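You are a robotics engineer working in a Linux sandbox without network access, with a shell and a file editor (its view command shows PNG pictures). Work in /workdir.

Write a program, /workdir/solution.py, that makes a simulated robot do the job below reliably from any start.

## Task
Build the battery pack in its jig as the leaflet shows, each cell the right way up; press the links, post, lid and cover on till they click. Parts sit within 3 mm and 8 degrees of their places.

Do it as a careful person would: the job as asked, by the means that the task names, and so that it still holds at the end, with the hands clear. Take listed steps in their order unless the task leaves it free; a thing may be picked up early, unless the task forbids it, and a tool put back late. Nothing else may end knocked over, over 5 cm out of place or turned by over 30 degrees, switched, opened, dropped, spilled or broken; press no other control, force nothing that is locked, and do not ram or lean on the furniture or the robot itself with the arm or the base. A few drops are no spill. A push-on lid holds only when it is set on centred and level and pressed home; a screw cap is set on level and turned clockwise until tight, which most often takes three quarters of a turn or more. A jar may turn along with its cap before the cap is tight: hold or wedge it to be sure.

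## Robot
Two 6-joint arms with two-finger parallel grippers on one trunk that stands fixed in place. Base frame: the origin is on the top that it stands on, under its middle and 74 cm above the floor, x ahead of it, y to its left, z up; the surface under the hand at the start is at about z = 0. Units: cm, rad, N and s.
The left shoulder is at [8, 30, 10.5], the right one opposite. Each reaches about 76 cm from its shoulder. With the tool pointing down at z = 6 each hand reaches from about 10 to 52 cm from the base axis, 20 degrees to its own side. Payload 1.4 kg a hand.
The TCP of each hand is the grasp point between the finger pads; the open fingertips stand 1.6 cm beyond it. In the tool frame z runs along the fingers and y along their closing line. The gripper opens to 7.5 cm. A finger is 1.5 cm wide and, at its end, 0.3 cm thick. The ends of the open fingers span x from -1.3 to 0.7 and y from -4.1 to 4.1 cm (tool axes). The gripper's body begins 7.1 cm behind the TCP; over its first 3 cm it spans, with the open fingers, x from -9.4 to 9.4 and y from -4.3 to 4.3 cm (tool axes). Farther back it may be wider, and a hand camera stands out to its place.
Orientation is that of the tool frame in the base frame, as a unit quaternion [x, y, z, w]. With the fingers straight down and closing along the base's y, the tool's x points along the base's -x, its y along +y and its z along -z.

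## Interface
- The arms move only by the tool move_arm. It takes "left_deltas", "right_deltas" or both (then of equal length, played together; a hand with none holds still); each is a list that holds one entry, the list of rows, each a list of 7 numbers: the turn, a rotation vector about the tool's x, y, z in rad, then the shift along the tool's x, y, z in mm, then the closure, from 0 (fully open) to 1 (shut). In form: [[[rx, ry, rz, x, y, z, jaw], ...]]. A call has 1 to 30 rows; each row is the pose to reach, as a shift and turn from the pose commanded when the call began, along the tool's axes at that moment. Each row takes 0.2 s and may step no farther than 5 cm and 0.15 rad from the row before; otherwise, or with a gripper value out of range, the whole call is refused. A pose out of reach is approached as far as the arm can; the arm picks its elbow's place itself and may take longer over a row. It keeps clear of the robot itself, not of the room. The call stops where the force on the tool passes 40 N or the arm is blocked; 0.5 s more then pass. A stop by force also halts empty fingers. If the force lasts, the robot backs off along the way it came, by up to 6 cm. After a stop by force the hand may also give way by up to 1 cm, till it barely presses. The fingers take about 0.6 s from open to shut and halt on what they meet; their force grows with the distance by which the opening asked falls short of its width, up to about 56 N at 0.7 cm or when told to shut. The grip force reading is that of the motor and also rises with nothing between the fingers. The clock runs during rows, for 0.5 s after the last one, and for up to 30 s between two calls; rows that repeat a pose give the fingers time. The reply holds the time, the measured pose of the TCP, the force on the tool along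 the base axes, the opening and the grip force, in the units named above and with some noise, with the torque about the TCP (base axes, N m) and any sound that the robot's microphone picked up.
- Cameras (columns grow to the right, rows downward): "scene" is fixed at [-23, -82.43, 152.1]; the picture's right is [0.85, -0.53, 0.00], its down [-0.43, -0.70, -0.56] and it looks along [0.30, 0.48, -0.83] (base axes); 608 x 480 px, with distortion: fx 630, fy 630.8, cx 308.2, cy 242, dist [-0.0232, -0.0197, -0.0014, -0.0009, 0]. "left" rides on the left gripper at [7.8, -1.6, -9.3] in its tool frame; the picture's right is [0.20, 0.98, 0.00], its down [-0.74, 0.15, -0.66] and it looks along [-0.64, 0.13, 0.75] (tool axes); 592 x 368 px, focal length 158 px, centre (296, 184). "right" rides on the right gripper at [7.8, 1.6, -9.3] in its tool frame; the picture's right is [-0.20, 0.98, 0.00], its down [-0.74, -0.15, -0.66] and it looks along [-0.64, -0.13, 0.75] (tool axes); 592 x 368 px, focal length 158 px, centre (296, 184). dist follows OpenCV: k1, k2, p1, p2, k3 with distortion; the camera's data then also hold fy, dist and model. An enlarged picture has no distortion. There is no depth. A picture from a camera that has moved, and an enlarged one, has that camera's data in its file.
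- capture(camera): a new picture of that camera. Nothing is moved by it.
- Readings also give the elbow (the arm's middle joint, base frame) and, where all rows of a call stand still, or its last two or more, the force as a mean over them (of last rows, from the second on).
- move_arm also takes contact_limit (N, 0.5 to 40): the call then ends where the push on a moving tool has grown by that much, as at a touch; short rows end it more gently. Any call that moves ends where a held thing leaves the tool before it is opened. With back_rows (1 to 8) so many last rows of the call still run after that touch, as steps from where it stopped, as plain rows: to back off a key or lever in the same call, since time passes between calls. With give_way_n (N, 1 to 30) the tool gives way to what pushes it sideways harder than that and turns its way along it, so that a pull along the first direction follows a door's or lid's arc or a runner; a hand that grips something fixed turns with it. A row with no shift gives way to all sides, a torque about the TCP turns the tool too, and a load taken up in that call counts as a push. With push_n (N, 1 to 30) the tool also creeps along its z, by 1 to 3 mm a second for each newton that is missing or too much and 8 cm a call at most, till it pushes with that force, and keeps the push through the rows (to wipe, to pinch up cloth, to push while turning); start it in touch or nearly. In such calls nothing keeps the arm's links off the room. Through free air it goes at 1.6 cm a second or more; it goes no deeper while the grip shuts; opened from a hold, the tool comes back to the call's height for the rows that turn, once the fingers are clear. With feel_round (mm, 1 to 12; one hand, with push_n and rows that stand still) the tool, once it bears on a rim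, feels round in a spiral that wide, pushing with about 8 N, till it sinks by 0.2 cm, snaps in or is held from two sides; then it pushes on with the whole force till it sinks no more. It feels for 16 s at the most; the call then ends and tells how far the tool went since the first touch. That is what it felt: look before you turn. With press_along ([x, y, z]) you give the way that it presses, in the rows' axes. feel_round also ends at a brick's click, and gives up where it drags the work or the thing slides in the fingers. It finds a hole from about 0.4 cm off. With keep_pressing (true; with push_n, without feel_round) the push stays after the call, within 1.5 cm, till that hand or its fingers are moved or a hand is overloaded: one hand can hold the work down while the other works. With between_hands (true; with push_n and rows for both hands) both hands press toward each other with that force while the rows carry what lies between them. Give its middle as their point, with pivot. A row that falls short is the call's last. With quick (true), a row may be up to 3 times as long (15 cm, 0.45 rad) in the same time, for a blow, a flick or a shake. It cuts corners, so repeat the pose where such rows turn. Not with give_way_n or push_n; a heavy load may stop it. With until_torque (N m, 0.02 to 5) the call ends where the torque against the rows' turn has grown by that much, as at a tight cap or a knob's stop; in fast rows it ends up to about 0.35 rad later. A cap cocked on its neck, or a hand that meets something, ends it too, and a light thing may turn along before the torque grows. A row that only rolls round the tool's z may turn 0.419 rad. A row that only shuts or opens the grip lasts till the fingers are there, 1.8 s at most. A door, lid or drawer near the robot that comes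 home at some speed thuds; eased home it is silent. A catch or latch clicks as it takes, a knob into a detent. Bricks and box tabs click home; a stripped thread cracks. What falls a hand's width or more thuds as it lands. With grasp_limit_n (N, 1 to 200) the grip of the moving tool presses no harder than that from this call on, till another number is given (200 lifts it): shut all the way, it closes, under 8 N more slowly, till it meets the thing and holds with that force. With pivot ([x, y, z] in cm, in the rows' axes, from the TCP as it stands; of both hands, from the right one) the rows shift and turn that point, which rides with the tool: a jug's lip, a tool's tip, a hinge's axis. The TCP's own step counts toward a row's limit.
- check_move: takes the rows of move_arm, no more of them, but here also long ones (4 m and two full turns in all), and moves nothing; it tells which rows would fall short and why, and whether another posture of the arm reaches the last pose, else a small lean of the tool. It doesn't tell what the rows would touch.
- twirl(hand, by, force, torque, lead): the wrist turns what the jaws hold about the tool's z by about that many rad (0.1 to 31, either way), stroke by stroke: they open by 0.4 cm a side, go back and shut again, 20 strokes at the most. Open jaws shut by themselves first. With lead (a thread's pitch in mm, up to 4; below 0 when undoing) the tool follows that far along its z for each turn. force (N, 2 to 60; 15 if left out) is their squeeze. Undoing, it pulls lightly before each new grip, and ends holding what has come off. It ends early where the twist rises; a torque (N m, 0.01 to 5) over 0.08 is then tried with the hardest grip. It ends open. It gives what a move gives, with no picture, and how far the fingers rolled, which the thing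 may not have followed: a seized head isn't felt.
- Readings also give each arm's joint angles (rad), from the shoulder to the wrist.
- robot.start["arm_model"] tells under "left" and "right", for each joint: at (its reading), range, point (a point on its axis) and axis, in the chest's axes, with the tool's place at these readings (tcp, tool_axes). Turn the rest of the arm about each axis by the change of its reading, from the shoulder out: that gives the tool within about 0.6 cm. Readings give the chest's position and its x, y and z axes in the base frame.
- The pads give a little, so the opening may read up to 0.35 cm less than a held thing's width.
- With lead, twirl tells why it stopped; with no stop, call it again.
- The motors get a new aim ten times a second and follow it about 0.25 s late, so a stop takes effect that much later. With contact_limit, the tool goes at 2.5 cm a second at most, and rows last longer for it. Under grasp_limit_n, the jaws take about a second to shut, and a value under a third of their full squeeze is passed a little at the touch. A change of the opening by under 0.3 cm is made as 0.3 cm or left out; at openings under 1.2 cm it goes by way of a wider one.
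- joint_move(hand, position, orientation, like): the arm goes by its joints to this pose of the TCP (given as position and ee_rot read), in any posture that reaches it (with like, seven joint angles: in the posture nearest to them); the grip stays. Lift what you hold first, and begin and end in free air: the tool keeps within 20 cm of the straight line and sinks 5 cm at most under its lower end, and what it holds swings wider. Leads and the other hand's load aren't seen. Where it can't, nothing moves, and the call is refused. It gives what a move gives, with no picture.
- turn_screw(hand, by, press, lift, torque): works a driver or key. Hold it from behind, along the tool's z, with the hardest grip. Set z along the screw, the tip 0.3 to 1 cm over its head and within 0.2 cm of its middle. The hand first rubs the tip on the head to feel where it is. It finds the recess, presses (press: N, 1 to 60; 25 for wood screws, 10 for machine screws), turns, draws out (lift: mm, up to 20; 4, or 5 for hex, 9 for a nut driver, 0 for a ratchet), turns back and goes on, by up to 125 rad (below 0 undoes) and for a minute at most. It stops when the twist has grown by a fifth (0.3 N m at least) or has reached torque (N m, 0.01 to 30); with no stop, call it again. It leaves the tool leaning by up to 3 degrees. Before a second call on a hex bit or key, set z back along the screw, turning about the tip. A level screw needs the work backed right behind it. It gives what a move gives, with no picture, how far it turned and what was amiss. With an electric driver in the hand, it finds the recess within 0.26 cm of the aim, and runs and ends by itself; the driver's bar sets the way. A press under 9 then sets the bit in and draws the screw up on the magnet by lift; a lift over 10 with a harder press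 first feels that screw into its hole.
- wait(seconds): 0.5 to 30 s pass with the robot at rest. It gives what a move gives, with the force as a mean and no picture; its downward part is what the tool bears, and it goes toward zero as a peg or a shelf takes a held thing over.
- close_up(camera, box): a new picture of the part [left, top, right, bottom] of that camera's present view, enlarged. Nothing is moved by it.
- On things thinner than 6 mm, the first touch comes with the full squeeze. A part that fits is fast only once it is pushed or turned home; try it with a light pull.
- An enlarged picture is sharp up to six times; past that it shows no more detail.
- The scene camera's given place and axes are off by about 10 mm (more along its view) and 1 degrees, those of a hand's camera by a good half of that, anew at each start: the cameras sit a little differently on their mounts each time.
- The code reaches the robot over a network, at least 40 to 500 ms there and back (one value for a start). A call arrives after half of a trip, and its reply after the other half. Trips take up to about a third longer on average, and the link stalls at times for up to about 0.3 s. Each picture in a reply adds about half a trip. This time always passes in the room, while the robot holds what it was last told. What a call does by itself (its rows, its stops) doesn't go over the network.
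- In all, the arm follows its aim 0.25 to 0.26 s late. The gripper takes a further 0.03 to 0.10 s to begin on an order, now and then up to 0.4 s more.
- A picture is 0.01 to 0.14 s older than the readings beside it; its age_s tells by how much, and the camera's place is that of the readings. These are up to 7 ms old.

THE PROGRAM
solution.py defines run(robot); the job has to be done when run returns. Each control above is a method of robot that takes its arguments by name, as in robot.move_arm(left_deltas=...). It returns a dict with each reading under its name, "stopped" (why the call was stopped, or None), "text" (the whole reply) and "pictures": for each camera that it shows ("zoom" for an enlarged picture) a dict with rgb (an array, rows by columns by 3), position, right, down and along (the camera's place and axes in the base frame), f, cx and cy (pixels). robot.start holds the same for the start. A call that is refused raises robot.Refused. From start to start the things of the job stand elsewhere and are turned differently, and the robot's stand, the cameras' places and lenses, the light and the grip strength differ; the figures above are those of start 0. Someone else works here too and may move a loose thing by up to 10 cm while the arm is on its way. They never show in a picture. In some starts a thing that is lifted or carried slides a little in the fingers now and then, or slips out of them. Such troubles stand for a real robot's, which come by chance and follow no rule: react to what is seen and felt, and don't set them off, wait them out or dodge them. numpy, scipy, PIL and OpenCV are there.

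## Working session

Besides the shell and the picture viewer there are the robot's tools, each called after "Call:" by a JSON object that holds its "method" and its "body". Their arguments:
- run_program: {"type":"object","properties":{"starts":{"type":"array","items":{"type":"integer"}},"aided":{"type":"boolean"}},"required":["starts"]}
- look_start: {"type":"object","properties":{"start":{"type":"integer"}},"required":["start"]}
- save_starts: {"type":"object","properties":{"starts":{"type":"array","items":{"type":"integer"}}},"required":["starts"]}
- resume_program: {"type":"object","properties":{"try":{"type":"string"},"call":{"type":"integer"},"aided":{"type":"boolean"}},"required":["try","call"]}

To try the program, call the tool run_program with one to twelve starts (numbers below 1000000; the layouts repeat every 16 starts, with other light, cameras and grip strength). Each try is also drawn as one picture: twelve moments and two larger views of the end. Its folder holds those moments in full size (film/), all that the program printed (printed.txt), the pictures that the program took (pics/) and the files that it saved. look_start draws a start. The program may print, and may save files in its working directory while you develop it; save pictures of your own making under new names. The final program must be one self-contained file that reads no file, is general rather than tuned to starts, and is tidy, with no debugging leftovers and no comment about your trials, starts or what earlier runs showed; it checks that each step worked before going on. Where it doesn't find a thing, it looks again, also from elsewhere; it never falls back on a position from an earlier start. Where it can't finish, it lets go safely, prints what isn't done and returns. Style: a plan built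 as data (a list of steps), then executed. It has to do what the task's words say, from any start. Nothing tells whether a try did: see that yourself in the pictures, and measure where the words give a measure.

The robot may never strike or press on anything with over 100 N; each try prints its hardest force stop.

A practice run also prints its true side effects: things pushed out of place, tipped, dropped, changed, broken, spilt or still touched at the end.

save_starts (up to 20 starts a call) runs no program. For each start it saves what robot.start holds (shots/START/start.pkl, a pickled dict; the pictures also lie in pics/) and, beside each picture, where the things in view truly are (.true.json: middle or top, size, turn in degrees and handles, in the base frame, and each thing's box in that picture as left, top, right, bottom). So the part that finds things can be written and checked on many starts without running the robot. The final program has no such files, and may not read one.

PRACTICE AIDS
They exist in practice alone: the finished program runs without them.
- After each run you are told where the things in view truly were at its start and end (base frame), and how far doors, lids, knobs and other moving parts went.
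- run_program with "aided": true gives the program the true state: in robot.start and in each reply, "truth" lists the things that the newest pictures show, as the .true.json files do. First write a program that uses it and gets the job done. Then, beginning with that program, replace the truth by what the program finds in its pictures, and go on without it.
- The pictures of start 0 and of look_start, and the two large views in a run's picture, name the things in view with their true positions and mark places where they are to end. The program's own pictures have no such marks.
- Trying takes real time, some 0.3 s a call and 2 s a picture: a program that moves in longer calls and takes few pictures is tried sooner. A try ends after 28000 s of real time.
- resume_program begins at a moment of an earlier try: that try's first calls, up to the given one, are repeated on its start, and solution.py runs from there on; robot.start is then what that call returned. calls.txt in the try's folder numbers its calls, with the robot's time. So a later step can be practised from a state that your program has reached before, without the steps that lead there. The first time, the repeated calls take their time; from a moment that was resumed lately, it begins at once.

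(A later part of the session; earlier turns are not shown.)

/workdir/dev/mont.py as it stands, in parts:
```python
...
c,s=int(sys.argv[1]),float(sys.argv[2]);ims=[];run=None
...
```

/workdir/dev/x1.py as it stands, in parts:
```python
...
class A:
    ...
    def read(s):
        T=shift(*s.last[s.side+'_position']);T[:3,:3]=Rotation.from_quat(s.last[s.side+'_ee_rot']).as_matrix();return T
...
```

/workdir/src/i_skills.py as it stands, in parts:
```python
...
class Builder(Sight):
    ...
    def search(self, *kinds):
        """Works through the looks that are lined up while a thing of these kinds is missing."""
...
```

```bash
cd /workdir && cat dev/hooks.py dev/common.py dev/sub.py dev/plan1.py dev/rs.py dev/after.py dev/mont.py dev/fitcell.py; ls runs | tail -40; cat tmp/t6.py
```

```text
# ================================================================ development only
import pickle, time, os
np.set_printoptions(precision=2, suppress=True, linewidth=220)
_out = open('out.txt', 'w'); _count = itertools.count(); os.makedirs('dbg', exist_ok=True); DEV = {}; FULL = list(PLAN)
def dbg(*a): print(*a, file=_out, flush=True)
def brief(T): return '(%.2f %.2f %.2f y%.1f t%.1f)' % (*T[:3, 3], math.degrees(math.atan2(T[1, 0], T[0, 0]) if abs(T[2, 2]) > .5 else math.atan2(T[1, 2], T[0, 2])), math.degrees(math.acos(np.clip(T[2, 2], -1, 1))))
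_measure = Sight.measure
def measure(self, arm, picture, thing, others=None):
    s = _measure(self, arm, picture, thing, others); n = next(_count)
    im = np.ascontiguousarray(picture.rgb[:, :, ::-1]); oth = self.others(arm, thing) if others is None else others
    exp = s.pose @ inverse(nudge(s.evidence[2]))
    for M, col, sp in ((exp, (0, 255, 255), 12), (s.pose, (255, 0, 255), 4)):
        for u, v in np.rint(picture.project(carry(M, picture.outline(thing.shape, M, oth, sp)[0]))).astype(int): im[v, u:u + 2] = col
    text = '%d %s %s e%.2f p%.2f' % (n, arm.side[0], thing.kind.name, s.edges, s.paint)
    cv2.putText(im, text, (3, 14), 0, .5, (0, 255, 255), 1); cv2.imwrite('dbg/%04d.jpg' % n, im)
    dbg('  M', text, 'OK' if s.good else '--', brief(arm.eye() @ s.pose), 'step', s.evidence[2] * [57.3, 57.3, 57.3, 10, 10, 10])
    return s
Sight.measure = measure
def save(w, name):
    r = w.robot; w.robot = None
    for a in w.arms: a.robot = None
    w.planner()
    st = dict(arms=[{k: v for k, v in a.__dict__.items() if k not in ('held',)} for a in w.arms], spread=w.belief.spread, heights=w.ground.heights,
              things=[(t.pose, None if t.holder is None else ('arm', w.arms.index(t.holder)) if t.holder in w.arms else ('thing', w.things.index(t.holder))) for t in w.things])
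    pickle.dump(st, open(name, 'wb')); w.robot = r
    for a in w.arms: a.robot = r
_note = Arm.note
def note(self, reply):
    _note(self, reply); DEV['reply'] = reply
    if reply.get('truth'): DEV['truth'] = reply['truth']
Arm.note = note
_play = Arm.play
def play(self, rows, **o):
    try: return _play(self, rows, **o)
    finally:
        r = DEV['reply']; P = self.place(); snd = [l for l in r['text'].split('\n') if any(k in l for k in ('sound', 'click', 'thud', 'heard'))]
        dbg('  P %s t%.1f n%d' % (self.side[0], r['t'], len(rows)), P[:3, 3], 'off', (P[:3, 3] - self.place(rows[-1] if DEV.get('want') is None else DEV['want'])[:3, 3]) * 10, 'c' if DEV.pop('want', None) is None else 'w', 'F', np.round(r[self.side + '_ft_force']), 'g%.2f' % self.gap, (r['stopped'] or '')[:150].replace('the force on the tool changed by as much as was asked; the commanded pose now lies on the row', 'TOUCH')[:110], *snd)
Arm.play = play
def traced(cls, name, show):
    f = getattr(cls, name)
    def g(self, *a, **k):
        t = time.process_time()
        try: r = f(self, *a, **k)
        except Trouble as e: dbg('TROUBLE in', name, e); raise
        s = show(self, a, r)
        if s is not None: dbg(name.upper(), s, 'cpu %.1f/%.0f' % (time.process_time() - t, time.process_time()))
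        return r
    setattr(cls, name, g)
traced(Planner, 'next_move', lambda s, a, m: 'NONE' if m is None else '%s %s %s w%.1f tool %s tilt %.0f %s drop %.2f final %s' % (m.arm.side, m.thing.kind.name, brief(m.thing.place()), m.grasp.width, m.tool[:3, 3], math.degrees(math.acos(min(1, -m.tool[2, 2]))), '' if m.target is None else brief(m.target), m.drop, m.final))
traced(Builder, 'view', lambda s, a, r: 'missing ' + ' '.join(t.kind.name for t in s.things if t.pose is None))
traced(Builder, 'inspect', lambda s, a, r: a[2].name)
traced(Builder, 'accomplish', lambda s, a, r: save(s, 'state_%02d.pkl' % [x.name for x in FULL].index(a[0].name)) or a[0].name + ' ' + '=' * 30)
traced(Builder, 'begin', lambda s, a, r: save(s, 'state.pkl') or '')
_lead = Arm.lead
def lead(self, rows, *a, **o):
    DEV['want'] = rows[-1] if len(rows) <= 30 else None
    return _lead(self, rows, *a, **o)
Arm.lead = lead

_truth = open('truth.txt', 'w')
class Spy:
    def __init__(self, r): self.r = r; self.start = r.start; self.Refused = r.Refused
    def __getattr__(self, k):
        f = getattr(self.r, k)
        def g(**a):
            try: rep = f(**a)
            except self.Refused as e: dbg('REFUSED', k, e); raise
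            if k != 'move_arm' and rep.get('truth'):
                print(rep.get('t'), a.get('camera'), '|'.join('%s %s y%s t%s' % (t['name'], t.get('centre'), t.get('yaw'), t.get('tilt')) for t in rep['truth']), file=_truth, flush=True)
            if k == 'move_arm' and (rep['stopped'] and 'as much as' not in rep['stopped'] or 'short' in rep['text']): dbg('TEXT', rep['text'].replace('\n', ' / ')[:1500])
            return rep
        return g
_run = run
def run(robot):
    t = time.time(); _run(Spy(robot)); dbg('END real %.0f cpu %.0f' % (time.time() - t, time.process_time()))
_next = Planner.next_move
def next_move(self, *a):
    m = _next(self, *a)
    if m is None: save(DEV['w'], 'state_hopeless%d.pkl' % DEV['w'].daring)
    return m
Planner.next_move = next_move
_init = Builder.__init__
def init(self, r): _init(self, r); DEV['w'] = self
Builder.__init__ = init
_recover = Builder.recover
def recover(self):
    DEV['nrec'] = DEV.get('nrec', 0) + 1; save(self, 'trouble_%02d.pkl' % DEV['nrec']); dbg('RECOVER', DEV['nrec']); return _recover(self)
Builder.recover = recover

NAMES = {'cell': 'green cell', 'base': 'pack base', 'link': 'cell link', 'sensor': 'heat sensor', 'post': 'post', 'lid': 'lid', 'cover': 'cover', 'jig': 'jig'}
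def true_of(t):
    c = [np.array(x['centre']) for x in DEV.get('truth', []) if NAMES[t.kind.name] in x['name'] and 'centre' in x]
    return min(c, key=lambda p: length(p - t.middle())) if c else None
_guide = Builder.guide_in
def guide_in(self, arm, seat, *a):
    t, b = arm.held, self.one(BASE); T, B = true_of(t), true_of(b)
    if T is not None and B is not None and t is not b:
        e = (t.middle() - b.middle()) - (T - B); R = arm.place()[:3, :3]
        dbg('RELERR', arm.side[0], t.kind.name, 'up' if t.place()[2, 2] > 0 else 'down', 'tool', np.round(10 * e @ R, 1), 'base', np.round(10 * e @ b.place()[:3, :3], 1), 'baseerr', np.round(10 * (b.middle() - B), 1))
    return _guide(self, arm, seat, *a)
Builder.guide_in = guide_in
_ease = Builder.ease_down
def ease_down(arm, seat, goal, enough):
    h = _ease(arm, seat, goal, enough); dbg('EASE %s %.2f %s' % (arm.held.kind.name, h, 'in' if arm.clicked or h <= max(goal, enough) else 'STUCK')); return h
Builder.ease_down = staticmethod(ease_down)
_snote = Spy.__getattr__
def _getattr(self, k):
    g = _snote(self, k)
    def f(**a):
        rep = g(**a)
        if rep.get('truth'): DEV['truth'] = rep['truth']
        return rep
    return f
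Spy.__getattr__ = _getattr
import sys,pickle,glob,json,time,os
sys.path.insert(0,'/workdir')
import tools
for _f in sorted(glob.glob('/workdir/src/?_*.py')): exec(compile(open(_f).read(),_f,'exec'))
np.set_printoptions(precision=3,suppress=True,linewidth=200)
def overlay(p,items,k=1,others=()):
    im=cv2.resize(np.ascontiguousarray(p.rgb[:,:,::-1]),None,fx=k,fy=k,interpolation=cv2.INTER_CUBIC)
    for sh,M in items:
        P,_=p.outline(sh,M,others,3)
        for u,v in np.rint((p.project(carry(M,P))+0.5)*k-0.5).astype(int): im[v,u]=(255,0,255);im[v,u+1]=(255,255,255)
    return im
def fitdims(make,par,views,fixed=(),reaches=(5,4,3,3,2.5,2,2,2),sd=.3,quiet=False):
    """views: dicts p,key,arg,pre(optional pose between key pose and object),others ; poses: dict key->[M,M0,sd6]"""
    views,poses=views;par=dict(par);keys=[k for k in par if k not in fixed];p0=np.array([par[k] for k in keys]);nk=len(keys);pk=list(poses)
    for rc in reaches:
        N=nk+6*len(pk);H=np.zeros((N,N));b=np.zeros(N);qs=[];cache={}
        H[:nk,:nk]+=np.eye(nk)/sd**2;b[:nk]+=(np.array([par[k] for k in keys])-p0)/sd**2
        for v in views:
            a=v.get('arg')
            if a not in cache:
                sh=make(par,a);cache[a]=sh,np.array([(make(dict(par,**{k:par[k]+1e-4}),a).edges[:,:6]-sh.edges[:,:6])/1e-4 for k in keys])
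            sh,dE=cache[a];p=v['p'];M=poses[v['key']][0];P,al=p.outline(sh,M,v.get('others',()),3)
            if 'keep' in v: k_=v['keep'](P);P,al=P[k_],al[k_]
            E=sh.edges;D=E[:,3:6]-E[:,:3];t=np.clip(((P[:,None]-E[:,:3])*D).sum(2)/np.maximum((D*D).sum(1),1e-12),0,1)
            e=length(E[:,:3]+t[...,None]*D-P[:,None]).argmin(1);t=t[np.arange(len(P)),e]
            S=carry(M,P);px=p.project(S);n=unit(p.project(carry(M,P+.01*al))-px)[:,::-1]*[1,-1];off,w=p.nearest_edges(px,n,rc);r=-off
            g=p.focal/S[:,2:]*np.c_[n,-(n*S[:,:2]).sum(1)/S[:,2]]@M[:3,:3]
            J=np.c_[((dE[:,e,:3]+t[:,None]*(dE[:,e,3:]-dE[:,e,:3]))*g).sum(2).T,np.cross(P,g),g];sc=max(.8,rc/2.5);W=w/(1+(r/sc)**2)**2/sc**2*.3
            ix=np.r_[np.arange(nk),nk+6*pk.index(v['key'])+np.arange(6)];H[np.ix_(ix,ix)]+=J.T@(J*W[:,None]);b[ix]+=J.T@(W*r);qs.append((w*(np.abs(r)<1)).mean())
        for i,k in enumerate(pk):
            M,M0,s=poses[k];ix=nk+6*i+np.arange(6);H[ix,ix]+=1/np.array(s)**2;b[ix]+=offset(M0,M)/np.array(s)**2
        x=-np.linalg.solve(H,b)
        for k,d in zip(keys,x): par[k]+=d
        for i,k in enumerate(pk): poses[k][0]=poses[k][0]@nudge(x[nk+6*i:nk+6*i+6])
    s=np.sqrt(np.diag(np.linalg.inv(H)))
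    if not quiet: print('q',np.round(np.percentile(qs,[0,10,50,90]),2),', '.join('%s=%.3f(%.0f)'%(k,par[k],1000*e) for k,e in zip(keys,s)))
    return par
def load(name):
    st=pickle.load(open(name,'rb'))
    class R: start=pickle.load(open('/workdir/shots/0/start.pkl','rb'))
    w=Builder(R)
    for a,d in zip(w.arms,st['arms']): a.__dict__.update(d)
    w.belief.spread=st['spread'];w.ground.heights=st['heights']
    for t,(p,h) in zip(w.things,st['things']):
        t.pose=p;t.holder=None if h is None else (w.arms if h[0]=='arm' else w.things)[h[1]]
        if h and h[0]=='arm': t.holder.held=t
    return w
def brief(T): return '(%.2f %.2f %.2f y%.1f t%.1f)' % (*T[:3, 3], math.degrees(math.atan2(T[1, 0], T[0, 0]) if abs(T[2, 2]) > .5 else math.atan2(T[1, 2], T[0, 2])), math.degrees(math.acos(np.clip(T[2, 2], -1, 1))))
def sub(f,a,b,n=None):
    f='/workdir/src/'+f if '/' not in f else f
    s=open(f).read();assert a in s,(f,a);open(f,'w').write(s.replace(a,b))
exec(open('/workdir/dev/common.py').read())
ims=[]
for d in sys.argv[1:]:
    w=load(d+'/state.pkl')
    if abs(w.one(SENSOR).pose[2,2])<.5: w.one(SENSOR).pose=w.one(STAND).pose@shift(z=.3)
    pl=w.planner();im=cv2.applyColorMap(np.uint8(np.sqrt(pl.relief.layers[0]/250.)*255),cv2.COLORMAP_TURBO)
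    im[np.kron(pl.relief.bare.reshape(EXTENT),np.ones((10,10)))*(pl.relief.layers[2]==0)>0]=(90,90,90)
    ims.append(cv2.resize(im[::-1,::-1],None,fx=.38,fy=.38,interpolation=cv2.INTER_AREA))
    out=[];t0=time.time()
    for a in w.arms: a.aim=tucked(a,PARKED)
    for st in PLAN:
        txt=st.name.replace(' ','')[:9]+':'
        try:
          for k in range(8):
            held=[a.held for a in w.arms if a.held];things=held or [t for t in w.known() if t.kind is st.kind and t.loose]
            for w.daring in range(4):
                pl=w.planner();m=pl.next_move(things,Goal(w.one(st.onto).place()@st.seat,st.drops))
                if m: break
                txt+='?'
            if not m: raise Hopeless('none')
            a=m.arm;tilt=math.degrees(math.acos(min(1,-m.tool[2,2])))
            for o in w.arms:
                if o is not a and np.abs(o.aim-tucked(o,PARKED)).max()>.1: pl.route(o,tucked(o,PARKED));o.aim=tucked(o,PARKED)
            if not held:
                n=len(pl.route(a,raised(a,a.joints_for(m.tool),m.tool[2,3]+7)));txt+='%s%.0f'%(a.side[0].upper(),tilt)+'*'*(n>3)
                a.held=m.thing;a.width=a.gap=m.grasp.width;m.thing.holder=a;m.thing.pose=inverse(m.grasp.pose);a.aim=a.joints=a.joints_for(shift(z=3)@m.tool)
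            else:
                n=len(pl.route(a,a.joints_for(shift(z=(pl.hover(st.kind,m.target)-m.drop) if m.final else 3)@m.tool)));a.held=None;a.aim=a.joints=a.joints_for(shift(z=6)@m.tool)
                if m.final: m.thing.holder=w.one(st.onto);m.thing.pose=st.seat;txt+='>%.0f'%tilt+('d%.1f'%m.drop if m.drop else '')+'*'*(n>3);break
                m.thing.holder=None;m.thing.pose=m.target;txt+='>(%.0f,%.0f)%.0f '%(*m.target[:2,3],tilt)
        except (Trouble,Hopeless) as e:
            txt+=' !!!'+str(e)
            for a in w.arms: a.held=None
            t=things[0];t.holder=w.one(st.onto);t.pose=st.seat
        out.append(txt)
    print(d[-7:],'%.0fs'%(time.time()-t0),' | '.join(o.split(':')[1] if 'cell' in o or '-up' in o or 'link' in o else o for o in out))
tools.montage(ims,'/workdir/tmp/a.png',2)
"""rs.py RUN INDEX : builds solution.py that resumes after PLAN[INDEX] (-1: after the survey) and prints the call to resume from"""
import sys,re,os,base64,zlib
run,idx=sys.argv[1],int(sys.argv[2])
data=open(run+('/state_%02d.pkl'%idx if idx>=0 else '/state.pkl'),'rb').read()
names=['base into','heat sensor']+['plus-up cell %d'%i for i in range(1,6)]+['minus-up cell %d'%i for i in range(1,6)]+['link %d'%i for i in range(1,5)]+['terminal','lid','contact']
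t=None
for l in open(run+'/out.txt'):
    m=re.match(r'  P . t([\d.]+)',l)
    if m: t=float(m.group(1))
    if l.startswith('ACCOMPLISH '+names[idx] if idx>=0 else 'BEGIN'): break
calls=[l.split() for l in open(run+'/calls.txt') if 'move_arm' in l]
c=min(calls,key=lambda c:abs(float(c[1])-t))
open('/workdir/tmp/resume.py','w').write('''
import base64, zlib
def _begin(w):
    st = pickle.loads(zlib.decompress(base64.b64decode(%r)))
    for a, d in zip(w.arms, st['arms']): d.pop('robot'); a.__dict__.update(d)
    w.belief.spread = st['spread']; w.ground.heights = st['heights']
    for t, (p, h) in zip(w.things, st['things']):
        t.pose = p; t.holder = None if h is None else (w.arms if h[0] == 'arm' else w.things)[h[1]]
    dbg('BEGIN')
Builder.begin = _begin
PLAN[:] = PLAN[%d:]
'''%(base64.b64encode(zlib.compress(data)),idx+1))
os.system('/workdir/dev/mk.sh dev/hooks.py tmp/resume.py '+' '.join(sys.argv[3:]));print('call',c,t)
"""after.py RUN PATTERN [k] : numbers of the first pictures taken after the k-th line matching PATTERN"""
import sys,re,glob,os
def after(run,pat,k=0):
    t=0;n=0
    for l in open(run+'/out.txt'):
        m=re.match(r'  P (.) t([\d.]+)',l)
        if m: t=float(m.group(2))
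        if re.search(pat,l):
            if n==k: break
            n+=1
    calls=[l.split() for l in open(run+'/calls.txt')]
    i=min((j for j,c in enumerate(calls) if 'move_arm' in c),key=lambda j:abs(float(calls[j][1])-t))
    m=sum('move_arm' not in c for c in calls[:i+1])
    return sorted(glob.glob(run+'/pics/*.png'),key=lambda f:int(os.path.basename(f).split('_')[0]))[m+3:]
if __name__=='__main__': print(' '.join(after(sys.argv[1],sys.argv[2],int(sys.argv[3]))[:int(sys.argv[4])]))
"""mont.py cols scale run:n run:n ... -> tmp/a.png"""
import sys,cv2,numpy as np,glob
c,s=int(sys.argv[1]),float(sys.argv[2]);ims=[];run=None
for a in sys.argv[3:]:
    if ':' in a: run,a=a.split(':')
    f=a if '/' in a else glob.glob('/workdir/runs/%s*%s/dbg/%04d.jpg'%(*run.split('/'),int(a)))[0]
    ims.append(cv2.resize(cv2.imread(f),(int(592*s),int(368*s)),interpolation=cv2.INTER_AREA))
while len(ims)%c: ims.append(ims[0]*0)
cv2.imwrite('/workdir/tmp/a.png',np.vstack([np.hstack(ims[i:i+c]) for i in range(0,len(ims),c)]))
exec(open('/workdir/dev/common.py').read())
import re
def pics_before(run,name):
    t=None;n=0
    for l in open(run+'/out.txt'):
        m=re.match(r'  P (.) t([\d.]+)',l)
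        if m: t=float(m.group(2));side=m.group(1);n=0
        if l.startswith('  M'): n+=1
        if l.startswith('ACCOMPLISH '+name): break
    calls=[l.split() for l in open(run+'/calls.txt')]
    i=min((k for k,c in enumerate(calls) if 'move_arm' in c),key=lambda k:abs(float(calls[k][1])-t))
    m=sum('move_arm' not in c for c in calls[:i+1]);return side,[m+k for k in range(n)]
def pic(run,n,arm):
    f=sorted(glob.glob(run+'/pics/*.png'),key=lambda f:int(os.path.basename(f).split('_')[0]))[n+3];d=json.load(open(f[:-3]+'json'));d['rgb']=cv2.imread(f)[:,:,::-1].copy()
    p=Picture(d,arm.balance,arm.table);p.covered=p.mask([(finger_solids(arm.gap,-6.9)+[GRIPPER_BODY],inverse(arm.mount()))],1+p.focal/200);return p
def make(P,a):
    r=P['r']
    return Shape(Solid("green", rod(r, [(P['z0'], P['c0']), (P['z0']+.05, 0), (3.38, 0)]), top=False),
                 Solid("red", rod(r+.002, plain(3.38, 4.1)), creases=True),
                 Solid("green", rod(r, [(4.1, 0), (P['z1']-.05, 0), (P['z1'], P['c1'])]), foot=False),
                 Mark("red", rod(P['red'], plain(P['z1']))), Mark("metal", rod(P['nub'], plain(P['z1']+P['h']))),
                 Mark("metal", rod(P['disc'], plain(P['z0']))[:, ::-1]))
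if __name__=='__main__':
  views=[];poses={}
  for run in glob.glob('runs/027_start*'):
    for i in range(2,12):
        if not os.path.exists(run+'/state_%02d.pkl'%i): continue
        w=load(run+'/state_%02d.pkl'%i);side,ns=pics_before(run,PLAN[i].name);arm=w.arms[side=='r']
        cell=min([t for t in w.all(CELL) if t.holder is w.one(BASE)],key=lambda t:length((t.pose-PLAN[i].seat)[:3,3]))
        base=w.one(BASE);pb=pic(run,ns[0],arm);M=inverse(arm.eye())@base.place();sp=np.diag([.01]*3+[.2]*3)**2
        M2,_,e=pb.fit(base.shape,M,M,sp,w.others(arm,base))
        C=M2@PLAN[i].seat;key=(run,i);poses[key]=[C,C,[.01,.01,1e-4,.04,.04,.06]]
        oth=[(s,M2@inverse(M)@q) for s,q in w.others(arm,cell)]
        views.append(dict(p=pic(run,ns[-1],arm),key=key,others=oth))
  par=dict(r=1.1,z0=0,z1=4.3,c0=.05,c1=.05,red=.96,nub=.455,h=.03,disc=.9)
  par=fitdims(make,par,(views,poses),fixed=('z0','z1'),sd=.05)
  for k,(M,M0,_) in poses.items(): print(k,offset(M0,M)*[57,57,57,10,10,10])
  sh=make(par,0);ims=[overlay(v['p'],[(sh,poses[v['key']][0])],1,v['others']) for v in views[2:40:7]]
  cv2.imwrite('tmp/a.png',np.vstack([np.hstack(ims[:3]),np.hstack(ims[3:6])]))
014_start32
014_start34
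014_start40
015_start34
016_start10
016_start32
016_start34
017_start34
018_start34
019_start32
019_start34
020_start32
020_start34
021_start34
022_start34
023_start47
024_start47
025_start34
026_start34
027_start49
027_start51
027_start55
027_start56
027_start60
027_start62
028_start47
029_start64
029_start65
029_start67
029_start68
029_start69
029_start70
029_start71
029_start72
029_start73
029_start74
029_start75
029_start77
030_start47
031_start47
exec(open('/workdir/tmp/t5.py').read().split('for name,m in')[0])
def solid(side): return np.r_[grid(np.linspace(-9.4, -0.2, 5), np.linspace(-4.8, 4.8, 5), [-7.1, -9, -12]),carry(camera_mount(side), grid([-1.6, 0, 1.6], [-2, 0, 2], [-0.2, 0.6]))]
B=np.array([carry(d[2],solid(d[0])) for d in D]);m=~side|(own>1.5)
tip=(FINGER_POINTS[:,2]>0.5)
def d1(p,P):
    q=np.stack([P[...,0]-p[0],p[1]-P[...,1],P[...,2]-p[2]],-1);return (length(np.maximum(q,0))+np.minimum(q.max(-1),0)).min(-1)
def room(p,m): return np.min([d1(p,P[m][:,tip])-p[3],d1(p,P[m][:,~tip])-p[4],d1(p,B[m])-p[5]],0)
f=lambda p:np.minimum(np.logaddexp(0,np.where(y[m],1,-1)*room(p,m)/.15),5).sum()
best=None
for x0 in ([9.6,20,5,1,1,1],[8,21,3,2,2,2],[10,19,5,1,0,1],[6,22,2,4,3,3]):
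    r=minimize(f,x0,method='Nelder-Mead',options=dict(maxfev=500));print(r.x,r.fun,((room(r.x,m)<0)!=y[m]).sum())
    if best is None or r.fun<best.fun: best=r
R=room(best.x,np.ones(len(D),bool))
for k in np.flatnonzero(m&((R<0)!=y)): d=D[k];print(d[0],d[1],d[3],'room %.1f own %.1f'%(R[k],own[k]),d[2][:3,3].round(1),'z',d[2][:3,2].round(2),'x',d[2][:3,0].round(2),np.round([d1(best.x,P[k][tip]),d1(best.x,P[k][~tip]),d1(best.x,B[k])],1))
print('left own<1.5:',sorted((round(min(own[k],9),1),round(R[k],1),int(y[k])) for k in np.flatnonzero(~m) if R[k]>0))
```

```bash
cd /workdir && for s in 67 72 75; do echo == $s; grep -n "M .* post" runs/029_start$s/out.txt | awk '{print $3,$4,$6,$7,$8,$9,$10,$11,$12,$13}' | head -40 | tr '\n' ';' | cut -c1-2200; echo; done; cat tmp/t5.py; cat shots/0/pics/*right*.true.json | head -c 1500
```

```text
== 67
31 r e0.55 p0.80 -- (17.88 1.85 0.97 y-125.3 t90.0);32 r e0.16 p0.76 -- (16.43 -0.44 0.00 y108.4 t0.0);33 r e0.11 p0.53 -- (16.15 -0.62 -0.00 y-7.5 t0.0);45 r e0.58 p0.74 -- (18.08 1.73 0.99 y-125.3 t90.0);46 r e0.10 p0.48 -- (17.22 -0.90 1.00 y105.0 t90.0);47 r e0.17 p0.28 -- (16.37 -1.19 0.00 y-35.6 t0.0);48 r e0.07 p0.92 -- (1.67 -1.20 1.00 y74.0 t90.0);49 r e0.04 p0.90 -- (2.56 -0.81 1.00 y92.9 t90.0);50 r e0.11 p0.88 -- (1.78 2.48 0.99 y-62.6 t90.0);51 r e0.61 p0.71 -- (18.09 1.71 0.99 y-125.5 t90.0);52 r e0.15 p0.30 -- (16.41 -1.22 -0.00 y-31.2 t0.0);53 r e0.09 p0.48 -- (17.19 -0.80 1.00 y100.2 t90.0);54 r e0.09 p0.97 -- (5.72 21.17 0.97 y59.2 t90.0);55 r e0.08 p1.00 -- (4.73 21.51 1.01 y35.8 t90.0);56 r e0.12 p0.84 -- (6.36 20.83 1.00 y69.8 t90.0);72 r e0.31 p0.30 -- (38.62 -82.50 0.18 y17.8 t0.2);73 r e0.18 p0.13 -- (39.34 -80.75 1.01 y-82.8 t90.0);74 r e0.39 p0.27 -- (37.90 -83.55 1.88 y22.1 t89.9);87 l e0.29 p0.86 -- (16.62 -2.05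 1.00 y86.6 t90.0);88 l e0.13 p0.71 -- (16.54 0.54 -0.00 y162.0 t0.0);89 l e0.15 p0.90 -- (19.77 -1.00 1.00 y177.5 t90.0);96 l e0.65 p0.81 OK (17.98 1.69 0.90 y-125.2 t90.3);97 l e0.05 p0.37 -- (17.54 -1.24 1.00 y109.8 t90.0);98 l e0.35 p0.42 -- (15.40 -1.86 0.99 y54.6 t89.9);240 l e0.47 p0.91 -- (17.85 1.82 0.94 y-125.7 t90.3);241 l e0.05 p0.59 -- (17.39 0.47 0.01 y89.8 t0.0);242 l e0.14 p0.65 -- (17.51 1.35 0.00 y48.2 t0.0);243 l e0.51 p0.92 -- (17.85 1.81 0.96 y-125.7 t90.1);244 l e0.18 p0.65 -- (17.38 1.18 0.00 y54.7 t0.0);245 l e0.07 p0.53 -- (17.43 0.31 0.00 y94.5 t0.0);246 l e0.09 p0.89 -- (2.65 3.73 0.99 y-101.4 t90.0);247 l e0.08 p0.91 -- (1.34 3.79 1.00 y-62.6 t90.0);248 l e0.07 p0.89 -- (3.10 3.47 1.01 y-123.6 t90.0);250 r e0.11 p0.80 -- (16.41 -0.44 0.00 y94.2 t0.0);251 r e0.21 p0.61 -- (16.00 -0.59 -0.00 y120.7 t0.0);252 r e0.57 p0.77 -- (17.78 1.75 0.97 y-125.1 t90.0);254 l e0.34 p0.76 -- (17.80 2.06 1.01 y-121.5 t90.0);255 l e0.18 p0.72 -- (16.20 -2.21 1.00 y77.1 t90.0);256 l e0.39 p0.91 -- (19.22 -3.08 1.00 y144.9 t90.0);258 r e0.39 p0.91 -- (15.20 15.99 1.01 y163.1 t90.0);

== 72
38 r e0.05 p0.82 -- (1.36 3.24 1.01 y-51.0 t90.0);39 r e0.02 p0.80 -- (3.37 0.30 0.00 y-31.3 t0.0);40 r e0.06 p0.83 -- (-0.01 1.39 1.00 y1.7 t90.0);41 r e0.05 p0.96 -- (27.77 16.84 1.01 y156.1 t90.0);42 r e0.14 p0.95 -- (24.75 19.08 1.01 y-50.4 t90.0);43 r e0.09 p0.77 -- (26.88 15.37 0.99 y129.1 t90.0);44 r e0.08 p0.96 -- (5.23 21.66 1.00 y21.6 t90.0);45 r e0.08 p0.92 -- (6.07 24.19 0.98 y-50.6 t90.0);46 r e0.07 p0.94 -- (6.33 21.23 1.02 y49.4 t90.0);53 r e0.59 p0.73 -- (38.39 -62.25 0.97 y-2.3 t90.2);54 r e0.19 p0.47 -- (40.70 -60.60 1.02 y-108.4 t90.0);55 r e0.16 p0.28 -- (38.06 -63.36 1.00 y14.8 t90.0);65 l e0.05 p0.40 -- (28.22 18.99 1.01 y-179.8 t90.0);66 l e0.11 p0.38 -- (28.23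 18.14 1.00 y163.4 t90.0);67 l e0.16 p0.60 -- (27.78 18.27 -0.03 y55.0 t0.0);68 l e0.06 p0.83 -- (2.45 0.68 -0.01 y-89.8 t0.0);69 l e0.02 p0.80 -- (0.59 -0.78 1.02 y25.1 t90.0);70 l e0.08 p0.86 -- (1.84 -1.11 1.05 y71.0 t90.0);71 l e0.32 p0.69 -- (42.15 30.02 0.17 y112.7 t0.2);72 l e0.38 p0.63 -- (41.93 29.74 0.04 y100.9 t0.1);73 l e0.39 p0.54 -- (41.14 29.50 0.00 y117.6 t0.1);74 l e0.24 p0.51 -- (40.38 38.79 0.91 y-51.8 t89.9);75 l e0.16 p0.34 -- (40.65 35.13 0.99 y60.6 t90.0);76 l e0.26 p0.34 -- (43.09 38.69 1.28 y-141.8 t90.2);77 l e0.40 p0.62 -- (41.92 29.73 0.03 y101.1 t0.1);78 l e0.32 p0.30 -- (40.28 28.84 0.08 y-40.2 t0.1);79 l e0.44 p0.56 -- (41.32 29.56 -0.14 y118.1 t0.2);80 l e0.18 p0.29 -- (41.34 34.47 0.96 y78.1 t90.0);81 l e0.12 p0.34 -- (39.92 35.93 0.09 y93.2 t0.1);82 l e0.13 p0.39 -- (40.07 36.18 -0.08 y121.2 t0.1);83 l e0.24 p0.34 -- (43.70 35.48 1.12 y124.8 t89.9);84 l e0.29 p0.20 -- (41.30 36.74 0.68 y31.9 t90.1);85 l e0.13 p0.27 -- (42.73 39.39 1.03 y-97.7 t90.0);89 l e0.11 p-0.07 -- (20.95 28.28 0.01 y-97.2 t0.1);90 l e0.12 p0.12 -- (21.73 28.52 0.05 y125.0 t0.1);91 l e0.11 p0.17 -- (21.06 27.89 -0.01 y-154.1 t0.0);92 l e0.35 p0.89 -- (20.74 39.69 0.99 y-103.2 t90.0);93 l e0.24 p0.86 -- (18.81 39.03 1.00 y-51.0 t90.0);94 l e0.18 p0.89 -- (19.61 36.38 0.04 y-122.0 t0.0);95 l e0.14 p0.52 -- (28.34 16.97 1.00 y126.9 t90.1);

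== 75
23 r e0.80 p0.96 OK (11.69 -14.05 1.00 y-115.6 t90.0);24 r e0.11 p0.64 -- (11.34 -15.54 -0.01 y105.8 t0.0);25 r e0.79 p0.65 OK (11.69 -14.05 1.00 y-115.6 t90.0);192 r e0.60 p0.87 -- (11.51 -13.78 1.06 y-116.5 t90.0);193 r e0.10 p0.67 -- (10.67 -13.26 1.00 y-103.1 t90.0);194 r e0.07 p0.60 -- (11.54 -16.55 1.00 y123.1 t90.0);196 r e0.01 p0.99 -- (3.88 -24.12 1.00 y-33.2 t90.0);197 r e0.05 p1.00 -- (7.35 -26.78 1.00 y137.5 t90.0);198 r e0.04 p1.00 -- (7.99 -28.51 1.00 y124.0 t90.0);199 r e0.35 p0.85 -- (10.41 -16.11 0.00 y129.5 t0.1);200 r e0.72 p0.87 OK (11.54 -13.78 0.99 y-116.7 t90.0);201 r e0.43 p0.88 -- (10.21 -15.76 0.00 y154.0 t0.0);203 r e0.60 p0.88 -- (11.57 -13.77 1.07 y-116.6 t89.9);204 r e0.12 p0.67 -- (10.78 -13.25 1.00 y-104.0 t90.0);205 r e0.03 p0.65 -- (11.22 -16.85 1.00 y113.4 t90.0);207 r e0.05 p1.00 -- (8.06 -28.75 1.00 y122.7 t90.0);208 r e0.03 p0.97 -- (6.21 -27.50 1.00 y115.1 t90.0);209 r e0.02 p0.88 -- (4.96 -24.43 1.00 y-45.9 t90.0);210 r e0.72 p0.88 OK (11.60 -13.76 0.99 y-116.8 t90.0);211 r e0.28 p0.93 -- (12.78 -13.87 1.00 y-133.2 t90.0);212 r e0.40 p0.90 -- (10.26 -15.74 0.00 y154.1 t0.0);214 r e0.61 p0.88 -- (11.62 -13.79 1.07 y-116.7 t90.0);215 r e0.12 p0.69 -- (10.82 -13.28 1.00 y-103.8 t90.0);216 r e0.08 p0.63 -- (11.59 -16.58 1.00 y122.9 t90.0);218 r e0.02 p0.99 -- (3.81 -24.30 1.00 y-32.6 t90.0);219 r e0.03 p0.96 -- (6.81 -27.12 0.99 y129.1 t90.0);220 r e0.03 p1.00 -- (7.24 -28.49 1.00 y111.8 t90.0);221 r e0.72 p0.86 OK (11.62 -13.75 0.99 y-116.5 t90.0);222 r e0.19 p0.98 -- (10.80 -15.94 0.00 y123.6 t0.0);223 r e0.46 p1.00 -- (10.49 -15.37 0.00 y152.8 t0.0);225 r e0.55 p0.87 -- (11.57 -13.73 1.09 y-116.7 t89.9);226 r e0.12 p0.68 -- (10.78 -13.22 1.00 y-104.0 t90.0);227 r e0.05 p0.61 -- (11.11 -16.67 1.00 y110.1 t90.0);229 r e0.01 p0.97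 -- (3.80 -24.16 1.00 y-35.1 t90.0);230 r e0.03 p0.98 -- (7.48 -26.73 1.00 y139.8 t90.0);231 r e0.03 p1.00 -- (7.30 -28.48 1.00 y112.8 t90.0);232 r e0.68 p0.69 OK (11.60 -13.72 1.00 y-116.8 t90.0);233 r e0.70 p0.87 OK (11.59 -13.72 0.99 y-116.7 t90.0);234 r e0.37 p0.85 -- (10.46 -16.06 0.00 y130.2 t0.0);236 r e0.61 p0.87 -- (11.57 -13.75 1.06 y-116.6 t90.0);

exec(open('/workdir/dev/common.py').read())
import re,collections
from scipy.optimize import minimize
out=pickle.load(open('runs/031_start47/probe.pkl','rb'))
def why(t):
    m=re.search(r'row (\d+): ([^;]*); short by ([\d.]+)',t)
    return 'ok' if not m else m.group(1)+('B' if 'body' in m.group(2) else 'O' if 'other' in m.group(2) else m.group(2))
print(collections.Counter((s,g,why(t)) for s,g,T,t in out))
print(collections.Counter(re.sub(r'[\d.]+','#',t)[-90:] for s,g,T,t in out))
w=load('runs/029_start68/state.pkl')
D=[(s,g,T,why(t)) for s,g,T,t in out if why(t) in('ok','2B')]
y=np.array([d[3]!='ok' for d in D]);own=np.array([own_room(w.arms[d[0]=='right'],backward(d[0],d[2])[None],d[1])[0] for d in D])
side=np.array([d[0]=='left' for d in D]);gap=np.array([d[1] for d in D])
P=np.array([carry(d[2],spread_fingers(d[1])[0]) for d in D])
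def dist(p,P): 
    q=np.stack([P[...,0]-p[0],p[1]-P[...,1],P[...,2]-p[2]],-1);return (length(np.maximum(q,0))+np.minimum(q.max(-1),0)).min(-1)
for name,m in (('right closed',~side&(gap==0)),('right open',~side&(gap>0)),('left closed',side&(gap==0)&(own>1.5)),('left open',side&(gap>0)&(own>1.5))):
    f=lambda p:np.logaddexp(0,np.where(y[m],1,-1)*(dist(p,P[m])-p[3])/.15).sum()
    r=min((minimize(f,x0,method='Nelder-Mead') for x0 in ([9.6,20,5,1],[8,21,3,2],[10,19,6,.3])),key=lambda r:r.fun)
    print(name,m.sum(),y[m].sum(),r.x,r.fun,'wrong',((dist(r.x,P[m])<r.x[3])!=y[m]).sum())
{"time_s": 0.0, "things": [{"name": "pack base", "centre": [14.8, 12.1, 2.7], "size": [14.7, 5.6, 5.4], "yaw": 91.0, "tilt": 0, "foot_top_z": [0.0, 5.4]}, {"name": "green cell", "centre": [14.8, 28.5, 2.2], "size": [2.2, 2.2, 4.3], "yaw": -84.0, "tilt": 0, "foot_top_z": [0.0, 4.3]}, {"name": "green cell", "centre": [26.4, 26.6, 2.5], "size": [2.2, 2.2, 4.3], "yaw": -81.0, "tilt": 180, "foot_top_z": [0.3, 4.6]}, {"name": "green cell", "centre": [19.0, 31.4, 2.2], "size": [2.2, 2.2, 4.3], "yaw": 161.0, "tilt": 0, "foot_top_z": [0.0, 4.3]}, {"name": "green cell", "centre": [27.1, 22.4, 2.5], "size": [2.2, 2.2, 4.3], "yaw": -81.0, "tilt": 180, "foot_top_z": [0.3, 4.6]}, {"name": "green cell", "centre": [38.9, 6.1, 2.2], "size": [2.2, 2.2, 4.3], "yaw": 60.0, "tilt": 0, "foot_top_z": [0.0, 4.3]}, {"name": "green cell", "centre": [30.5, 35.7, 2.5], "size": [2.2, 2.2, 4.3], "yaw": -81.0, "tilt": 180, "foot_top_z": [0.3, 4.6]}, {"name": "green cell", "centre": [31.8, 27.4, 2.5], "size": [2.2, 2.2, 4.3], "yaw": -81.0, "tilt": 0, "foot_top_z": [0.3, 4.6]}, {"name": "green cell", "centre": [31.1, 31.6, 2.5], "size": [2.2, 2.2, 4.3], "yaw": -81.0, "tilt": 180, "foot_top_z": [0.3, 4.6]}, {"name": "green cell",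 "centre": [32.4, 23.3, 2.5], "size": [2.2, 2.2, 4.3], "yaw": -81.0, "tilt": 0, "foot_top_z": [0.3, 4.6]}, {"name": "green cell", "centre": [33.1, 19.1, 2.5], "size": [2.2, 2.2, 4.3], "yaw": -81.0, "tilt": 180, "foot_top_z": [0.3, 4.6]}, {"name": "heat sensor", "centre": [45.2, -10.9,
```

```bash
cd /workdir && grep -h "RELERR" runs/029_start*/out.txt | python3 -c "
import sys,re,numpy as np,collections
d=collections.defaultdict(list)
for l in sys.stdin:
    w=l.split();v=[np.array(x.split(),float) for x in re.findall(r'\[(.*?)\]',l)]
    d[w[2],w[3]].append(np.r_[v[0],v[1]])
np.set_printoptions(precision=2,suppress=True,linewidth=200)
for k,v in d.items():
    v=np.array(v);v=v[np.abs(v).max(1)<15];print(k,len(v),'mean',v.mean(0),'sd',v.std(0))
"; grep -h "^EASE" runs/029_start*/out.txt | awk '{print $2,$4}' | sort | uniq -c; grep -h "^TROUBLE in accomplish\|^TROUBLE" runs/029_start*/out.txt | sort | uniq -c; cat runs/029_start*/printed.txt | cut -c1-120 | sort | uniq -c | sort -rn | head -30
```

```text
('sensor', 'up') 10 mean [-0.12 -0.22  0.06 -0.13  0.06 -0.04] sd [0.71 0.5  1.45 0.39 0.76 1.46]
('cell', 'up') 51 mean [-0.01  0.13  0.06 -0.01  0.25 -0.11] sd [0.97 1.2  1.02 0.63 1.38 1.03]
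('cell', 'down') 47 mean [-0.07  0.37  0.25  0.04  0.29 -0.26] sd [1.07 1.12 0.61 0.77 1.38 0.59]
('link', 'up') 32 mean [-0.31 -0.14  0.29 -0.12  0.11 -0.28] sd [0.86 0.98 0.68 0.6  1.21 0.63]
('post', 'up') 2 mean [-0.85  0.    1.45 -1.7   0.   -0.05] sd [0.55 0.5  0.35 0.6  0.5  0.25]
('lid', 'up') 2 mean [-0.95  0.5   0.8  -1.05 -0.5  -0.65] sd [0.35 0.5  0.7  0.25 0.5  0.75]
    111 base STUCK
     10 base in
     39 cell STUCK
     97 cell in
      5 cover in
      5 lid in
     32 link in
      1 post STUCK
      5 post in
     10 sensor in
     15 plus-up cell 5: the arm fell short
     10 base into the jig: the base does not go home
      3 plus-up cell 4: the arm fell short
      3 Stopped: too many tries. Not done: terminal post, lid, contact cover.
      2 plus-up cell 5: the fingers met something on their way to the cell
      2 base into the jig: stopped in row 5 (left hand): the held thing left the tool; the commanded pose is now the measured on
      2 Stopped: no way was found to get the base to its place. Not done: base into the jig, heat sensor into its hole, plus-up 
      1 plus-up cell 5: stopped in row 5 (left hand): the held thing left the tool; the commanded pose is now the measured one
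      1 plus-up cell 3: the fingers met something on their way to the cell
      1 plus-up cell 3: the cell does not go home
      1 plus-up cell 3: stopped in row 5 (right hand): the held thing left the tool; the commanded pose is now the measured one
      1 minus-up cell 5: the arm fell short
      1 minus-up cell 3: stopped in row 1 (left hand): the held thing left the tool; the commanded pose is now the measured one
      1 minus-up cell 2: stopped in row 6 (right hand): the held thing left the tool; the commanded pose is now the measured one
      1 link 2: the fingers missed the link
      1 base into the jig: stopped in row 19 (right hand): the held thing left the tool; the commanded pose is now the measured 
      1 Stopped: no way was found to get the cell to its place. Not done: minus-up cell 5, link 1, link 2, link 3, link 4, termi
      1 Stopped: no way was found to get the cell to its place. Not done: minus-up cell 4, minus-up cell 5, link 1, link 2, link
```

```bash
cd /workdir && for d in runs/029_start*; do echo "$d: $(grep -h "^RELERR\|^EASE" $d/out.txt | python3 -c "
import sys,re,numpy as np
o=''
for l in sys.stdin:
    w=l.split()
    if w[0]=='RELERR':
        v=[np.array(x.split(),float) for x in re.findall(r'\[(.*?)\]',l)]
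        o+=' | %s%s %s(%.1f,%.1f)'%(w[1],w[2][0],w[3][0],*v[1][:2])
    elif w[1]!='base': o+=' '+('.' if w[3]=='in' else 'S'+w[2])
print(o)")"; done | cut -c1-900; python3 dev/mont.py 3 0.7 029/67:31 240 243 029/72:53 029/75:192 200 023 2>&1 | tail -1;  python3 dev/mont.py 3 0.8 029/67:31 240 243 029/72:53 029/75:192 200
```

```text
runs/029_start64:  | rs u(0.2,0.3) . | lc u(0.6,-1.3) . | lc u(0.2,-0.5) . | lc u(0.4,0.7) . | lc u(-0.1,1.2) . | rc u(-0.1,1.1) . | lc d(0.4,-1.3) . | lc d(-0.1,0.0) . | lc d(-0.5,-0.6) . | lc d(1.3,1.4) .
runs/029_start65: 
runs/029_start67:  | rs u(-0.6,0.4) . | lc u(-0.0,-0.6) S2.64 . | lc u(-0.5,-0.1) . | lc u(0.2,0.8) . | lc u(0.6,0.6) S2.66 . | rc u(0.0,0.3) . | lc d(-0.8,-0.2) . | lc d(0.1,0.3) . | lc d(-0.1,-0.1) . | lc d(0.2,0.3) . | lc d(-0.8,0.4) . | ll u(-0.1,0.3) . | rl u(-0.5,0.3) . | rl u(-0.2,0.7) . | rl u(0.2,-0.6) .
runs/029_start68:  | rs u(-0.3,0.5) . | lc u(-0.0,-0.6) . | lc u(-0.6,0.2) . | lc u(-0.6,1.3) S2.68 . | rc u(-0.4,0.8) S2.69 . | rc u(0.2,1.4) S2.72 . | lc d(-0.6,-0.8) . | lc d(0.3,0.3) . | rc d(-0.1,0.1) . | rc d(0.3,1.4) . | lc d(1.2,2.5) . | rl u(0.2,0.3) . | rl u(0.8,0.3) . | rl u(-0.3,0.7) . | rl u(0.0,0.8) . | rp u(-1.1,-0.5) . . .
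runs/029_start69:  | rs u(0.3,1.2) . | rc u(0.6,-2.8) . | lc u(-1.0,-1.5) . | lc u(0.9,0.1) . | lc u(-0.3,1.0) . | lc u(0.7,2.8) . | rc d(-0.2,-2.5) S2.63 S2.65 S2.65 . | lc d(0.6,-0.3) . | rc d(0.3,-0.1) . | lc d(1.4,0.2) . | lc d(-0.5,2.3) . | rl u(0.5,-0.6) . | rl u(1.2,-0.9) . | rl u(-0.1,1.3) . | rl u(-0.6,1.4) . . . .
runs/029_start70:  | rs u(-0.9,0.0) . | lc u(0.8,-2.2) . | lc u(-0.7,-1.1) S2.67 . | lc u(1.2,0.5) . | lc u(-1.6,2.0) . | lc u(1.2,3.4) . | lc d(-0.1,-1.9) . | lc d(1.4,-0.3) . | lc d(-0.2,0.8) . | lc d(0.7,2.0) . | lc d(-0.3,2.6) . | ll u(-0.6,-0.1) . | rl u(0.5,-0.1) . | rl u(-1.0,2.0) . | rl u(0.1,2.6) . . . .
runs/029_start71:  | rs u(-0.4,-0.8) . | lc u(-0.3,2.1) . | lc u(0.4,1.3) . | lc u(-0.4,0.7) S2.67 . | lc u(-0.3,-0.7) . | rc u(-0.4,-1.7) . | lc d(0.4,2.4) . | lc d(-0.4,2.1) . | lc d(-0.2,0.4) . | lc d(-1.2,-0.6) . | rc d(0.6,-2.1) . | ll u(0.3,0.7) . | rl u(-1.0,-0.4) . | rl u(-0.0,-2.3) . | ll u(-0.8,-2.0) . | rp u(-2.3,0.5) . | rl u(-0.8,-0.0) . .
runs/029_start72:  | rs u(0.2,-0.4) . | rc u(-0.3,2.7) . | rc u(-0.1,0.6) . | rc u(-0.4,0.5) . | rc u(0.4,-1.4) . | rc u(-0.8,-1.6) . | rc d(0.4,1.4) . | rc d(-1.2,1.0) . | rc d(0.4,0.9) . | rc d(-0.9,-1.1) . | rc d(1.4,-1.5) . | rl u(-0.1,0.5) . | rl u(-0.2,0.2) . | rl u(0.5,-1.4) . | rl u(-0.1,-0.6) .
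runs/029_start73: 
runs/029_start74:  | rs u(0.2,-1.1) . | lc u(-1.2,1.2) . | lc u(-0.2,0.6) S2.97 S3.01 . | lc u(-0.3,-0.4) S5.33 S5.32 S5.35 S5.33 S5.32 S5.32 S5.29 S5.38 S5.35 S2.88 | lc u(-0.9,0.8) . | lc u(0.0,-1.1) S2.73 S2.76 . | lc u(-0.3,-1.8) S5.10 S5.12 S5.09 S5.11 . | lc d(0.2,2.2) S2.78 . | lc d(-0.1,1.0) . | lc d(0.7,-0.8) S5.08 S5.09 S5.12 S5.13 . | lc d(-1.0,-0.3) . | lc d(0.4,-2.0) S5.04 S5.02 S5.03 S5.04 S5.03 S5.07 . | rl u(0.5,0.3) . | ll u(-0.7,0.9) . | ll u(-0.0,-1.4) . | rl u(-1.3,-2.3) . S0.90 . | ll u(-1.3,-1.0) . .
runs/029_start75:  | rs u(0.2,1.2) . | lc u(0.6,-1.6) . | lc u(-0.9,-0.4) . | lc u(0.7,-0.1) . | lc u(-0.6,2.1) . | lc u(1.3,2.8) . | lc d(0.1,-2.0) . | lc d(0.9,-0.8) . | lc d(-1.6,0.2) . | lc d(0.9,1.5) . | lc d(-1.6,3.0) . | rl u(-0.4,-0.7) . | rl u(0.1,-0.2) . | rl u(-1.5,1.4) . | rl u(0.7,2.5) .
runs/029_start77:  | rs u(-0.2,-0.7) . | rc u(0.3,0.5) . | rc u(0.4,1.2) . | rc u(0.2,0.7) . | rc u(0.9,-1.2) . | rc u(-0.2,-0.8) . | rc d(0.6,1.6) . | rc d(-1.2,1.0) . | rc d(0.3,-0.5) .
```

View /workdir/tmp/a.png

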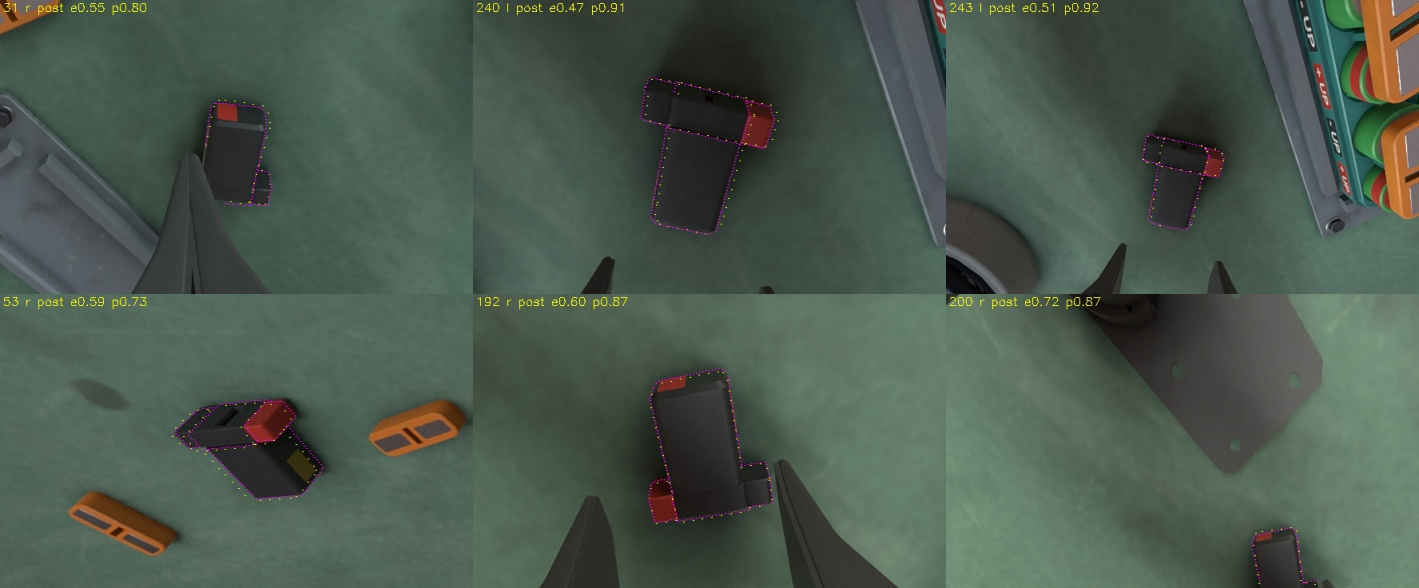

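```bash
cd /workdir && for d in runs/0{1,2}*_start*; do [ -f $d/out.txt ] || continue; python3 - $d <<'E'
import sys,re
d=sys.argv[1];L=open(d+'/out.txt').read().split('\n');n=0;last='';prevP=''
for i,l in enumerate(L):
    if l.startswith('NEXT_MOVE'):
        last=l
        if re.search(r'tilt \d+ \(',l): n+=1
    if l.startswith('  P') :
        if 'left the tool' in l: print(d[5:],'carry',n,last.split()[1:3],'from',prevP[4:45],'to',l[4:45],re.search(r'row \d+',l).group(0),'thud' in l)
        prevP=l
E
done; ls runs | sed 's/.*start//' | sort -n | uniq | tr '\n' ' '; for d in runs/027* runs/029*; do echo -n "$d $(grep -c 'NEXT_MOVE.*tilt [0-9]* (' $d/out.txt); "; done
```

```text
027_start62 carry 1 ['left', 'base'] from l t136.1 n5 [41.12  0.86  5.85] off [ 0.4 to l t139.2 n11 [39.32 -0.55 11.4 ] off [106 row 4 False
027_start62 carry 7 ['left', 'cell'] from l t444.7 n5 [31.6  22.51  7.59] off [-1.3 to l t448.8 n40 [31.98 21.5  14.1 ] off [ 24 row 6 False
029_start64 carry 8 ['left', 'cell'] from l t395.4 n5 [14.33 27.84  7.55] off [ 1.6 to l t397.6 n25 [21.51 31.38 12.16] off [-59 row 5 False
029_start64 carry 12 ['left', 'cell'] from l t575.7 n5 [25.52 26.23  7.87] off [-0.9 to l t577.9 n15 [25.58 26.22  8.81] off [-33 row 1 False
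029_start65 carry 1 ['left', 'base'] from l t212.2 n5 [37.91  5.79  5.29] off [-0.1 to l t215.3 n8 [30.11  2.37 11.35] off [20.2 row 5 False
029_start68 carry 1 ['left', 'base'] from l t83.6 n5 [42.87 -2.58  5.89] off [0.22  to l t86.6 n12 [40.08 -4.52 11.67] off [119. row 5 False
029_start73 carry 7 ['right', 'base'] from r t580.8 n5 [ 15.88 -56.12   5.79] off [- to r t586.1 n22 [ 30.69 -33.89  11.13] off [ row 19 False
029_start77 carry 4 ['right', 'cell'] from r t361.2 n1 [28.82 -2.83  5.17] off [-0.3 to r t363.3 n5 [28.71 -2.98  8.15] off [-1.1 row 5 False
029_start77 carry 10 ['right', 'cell'] from r t934.9 n5 [ 29.92 -11.22   8.02] off [  to r t938.5 n23 [ 30.39 -12.74  14.31] off [ row 6 False
1 2 9 10 12 16 26 32 34 36 37 40 41 44 46 47 49 51 55 56 60 62 64 65 67 68 69 70 71 72 73 74 75 77 runs/027_start49 21; runs/027_start51 24; runs/027_start55 1; runs/027_start56 29; runs/027_start60 17; runs/027_start62 29; runs/029_start64 14; runs/029_start65 1; runs/029_start67 17; runs/029_start68 21; runs/029_start69 20; runs/029_start70 20; runs/029_start71 22; runs/029_start72 17; runs/029_start73 7; runs/029_start74 32; runs/029_start75 16; runs/029_start77 12; 
```

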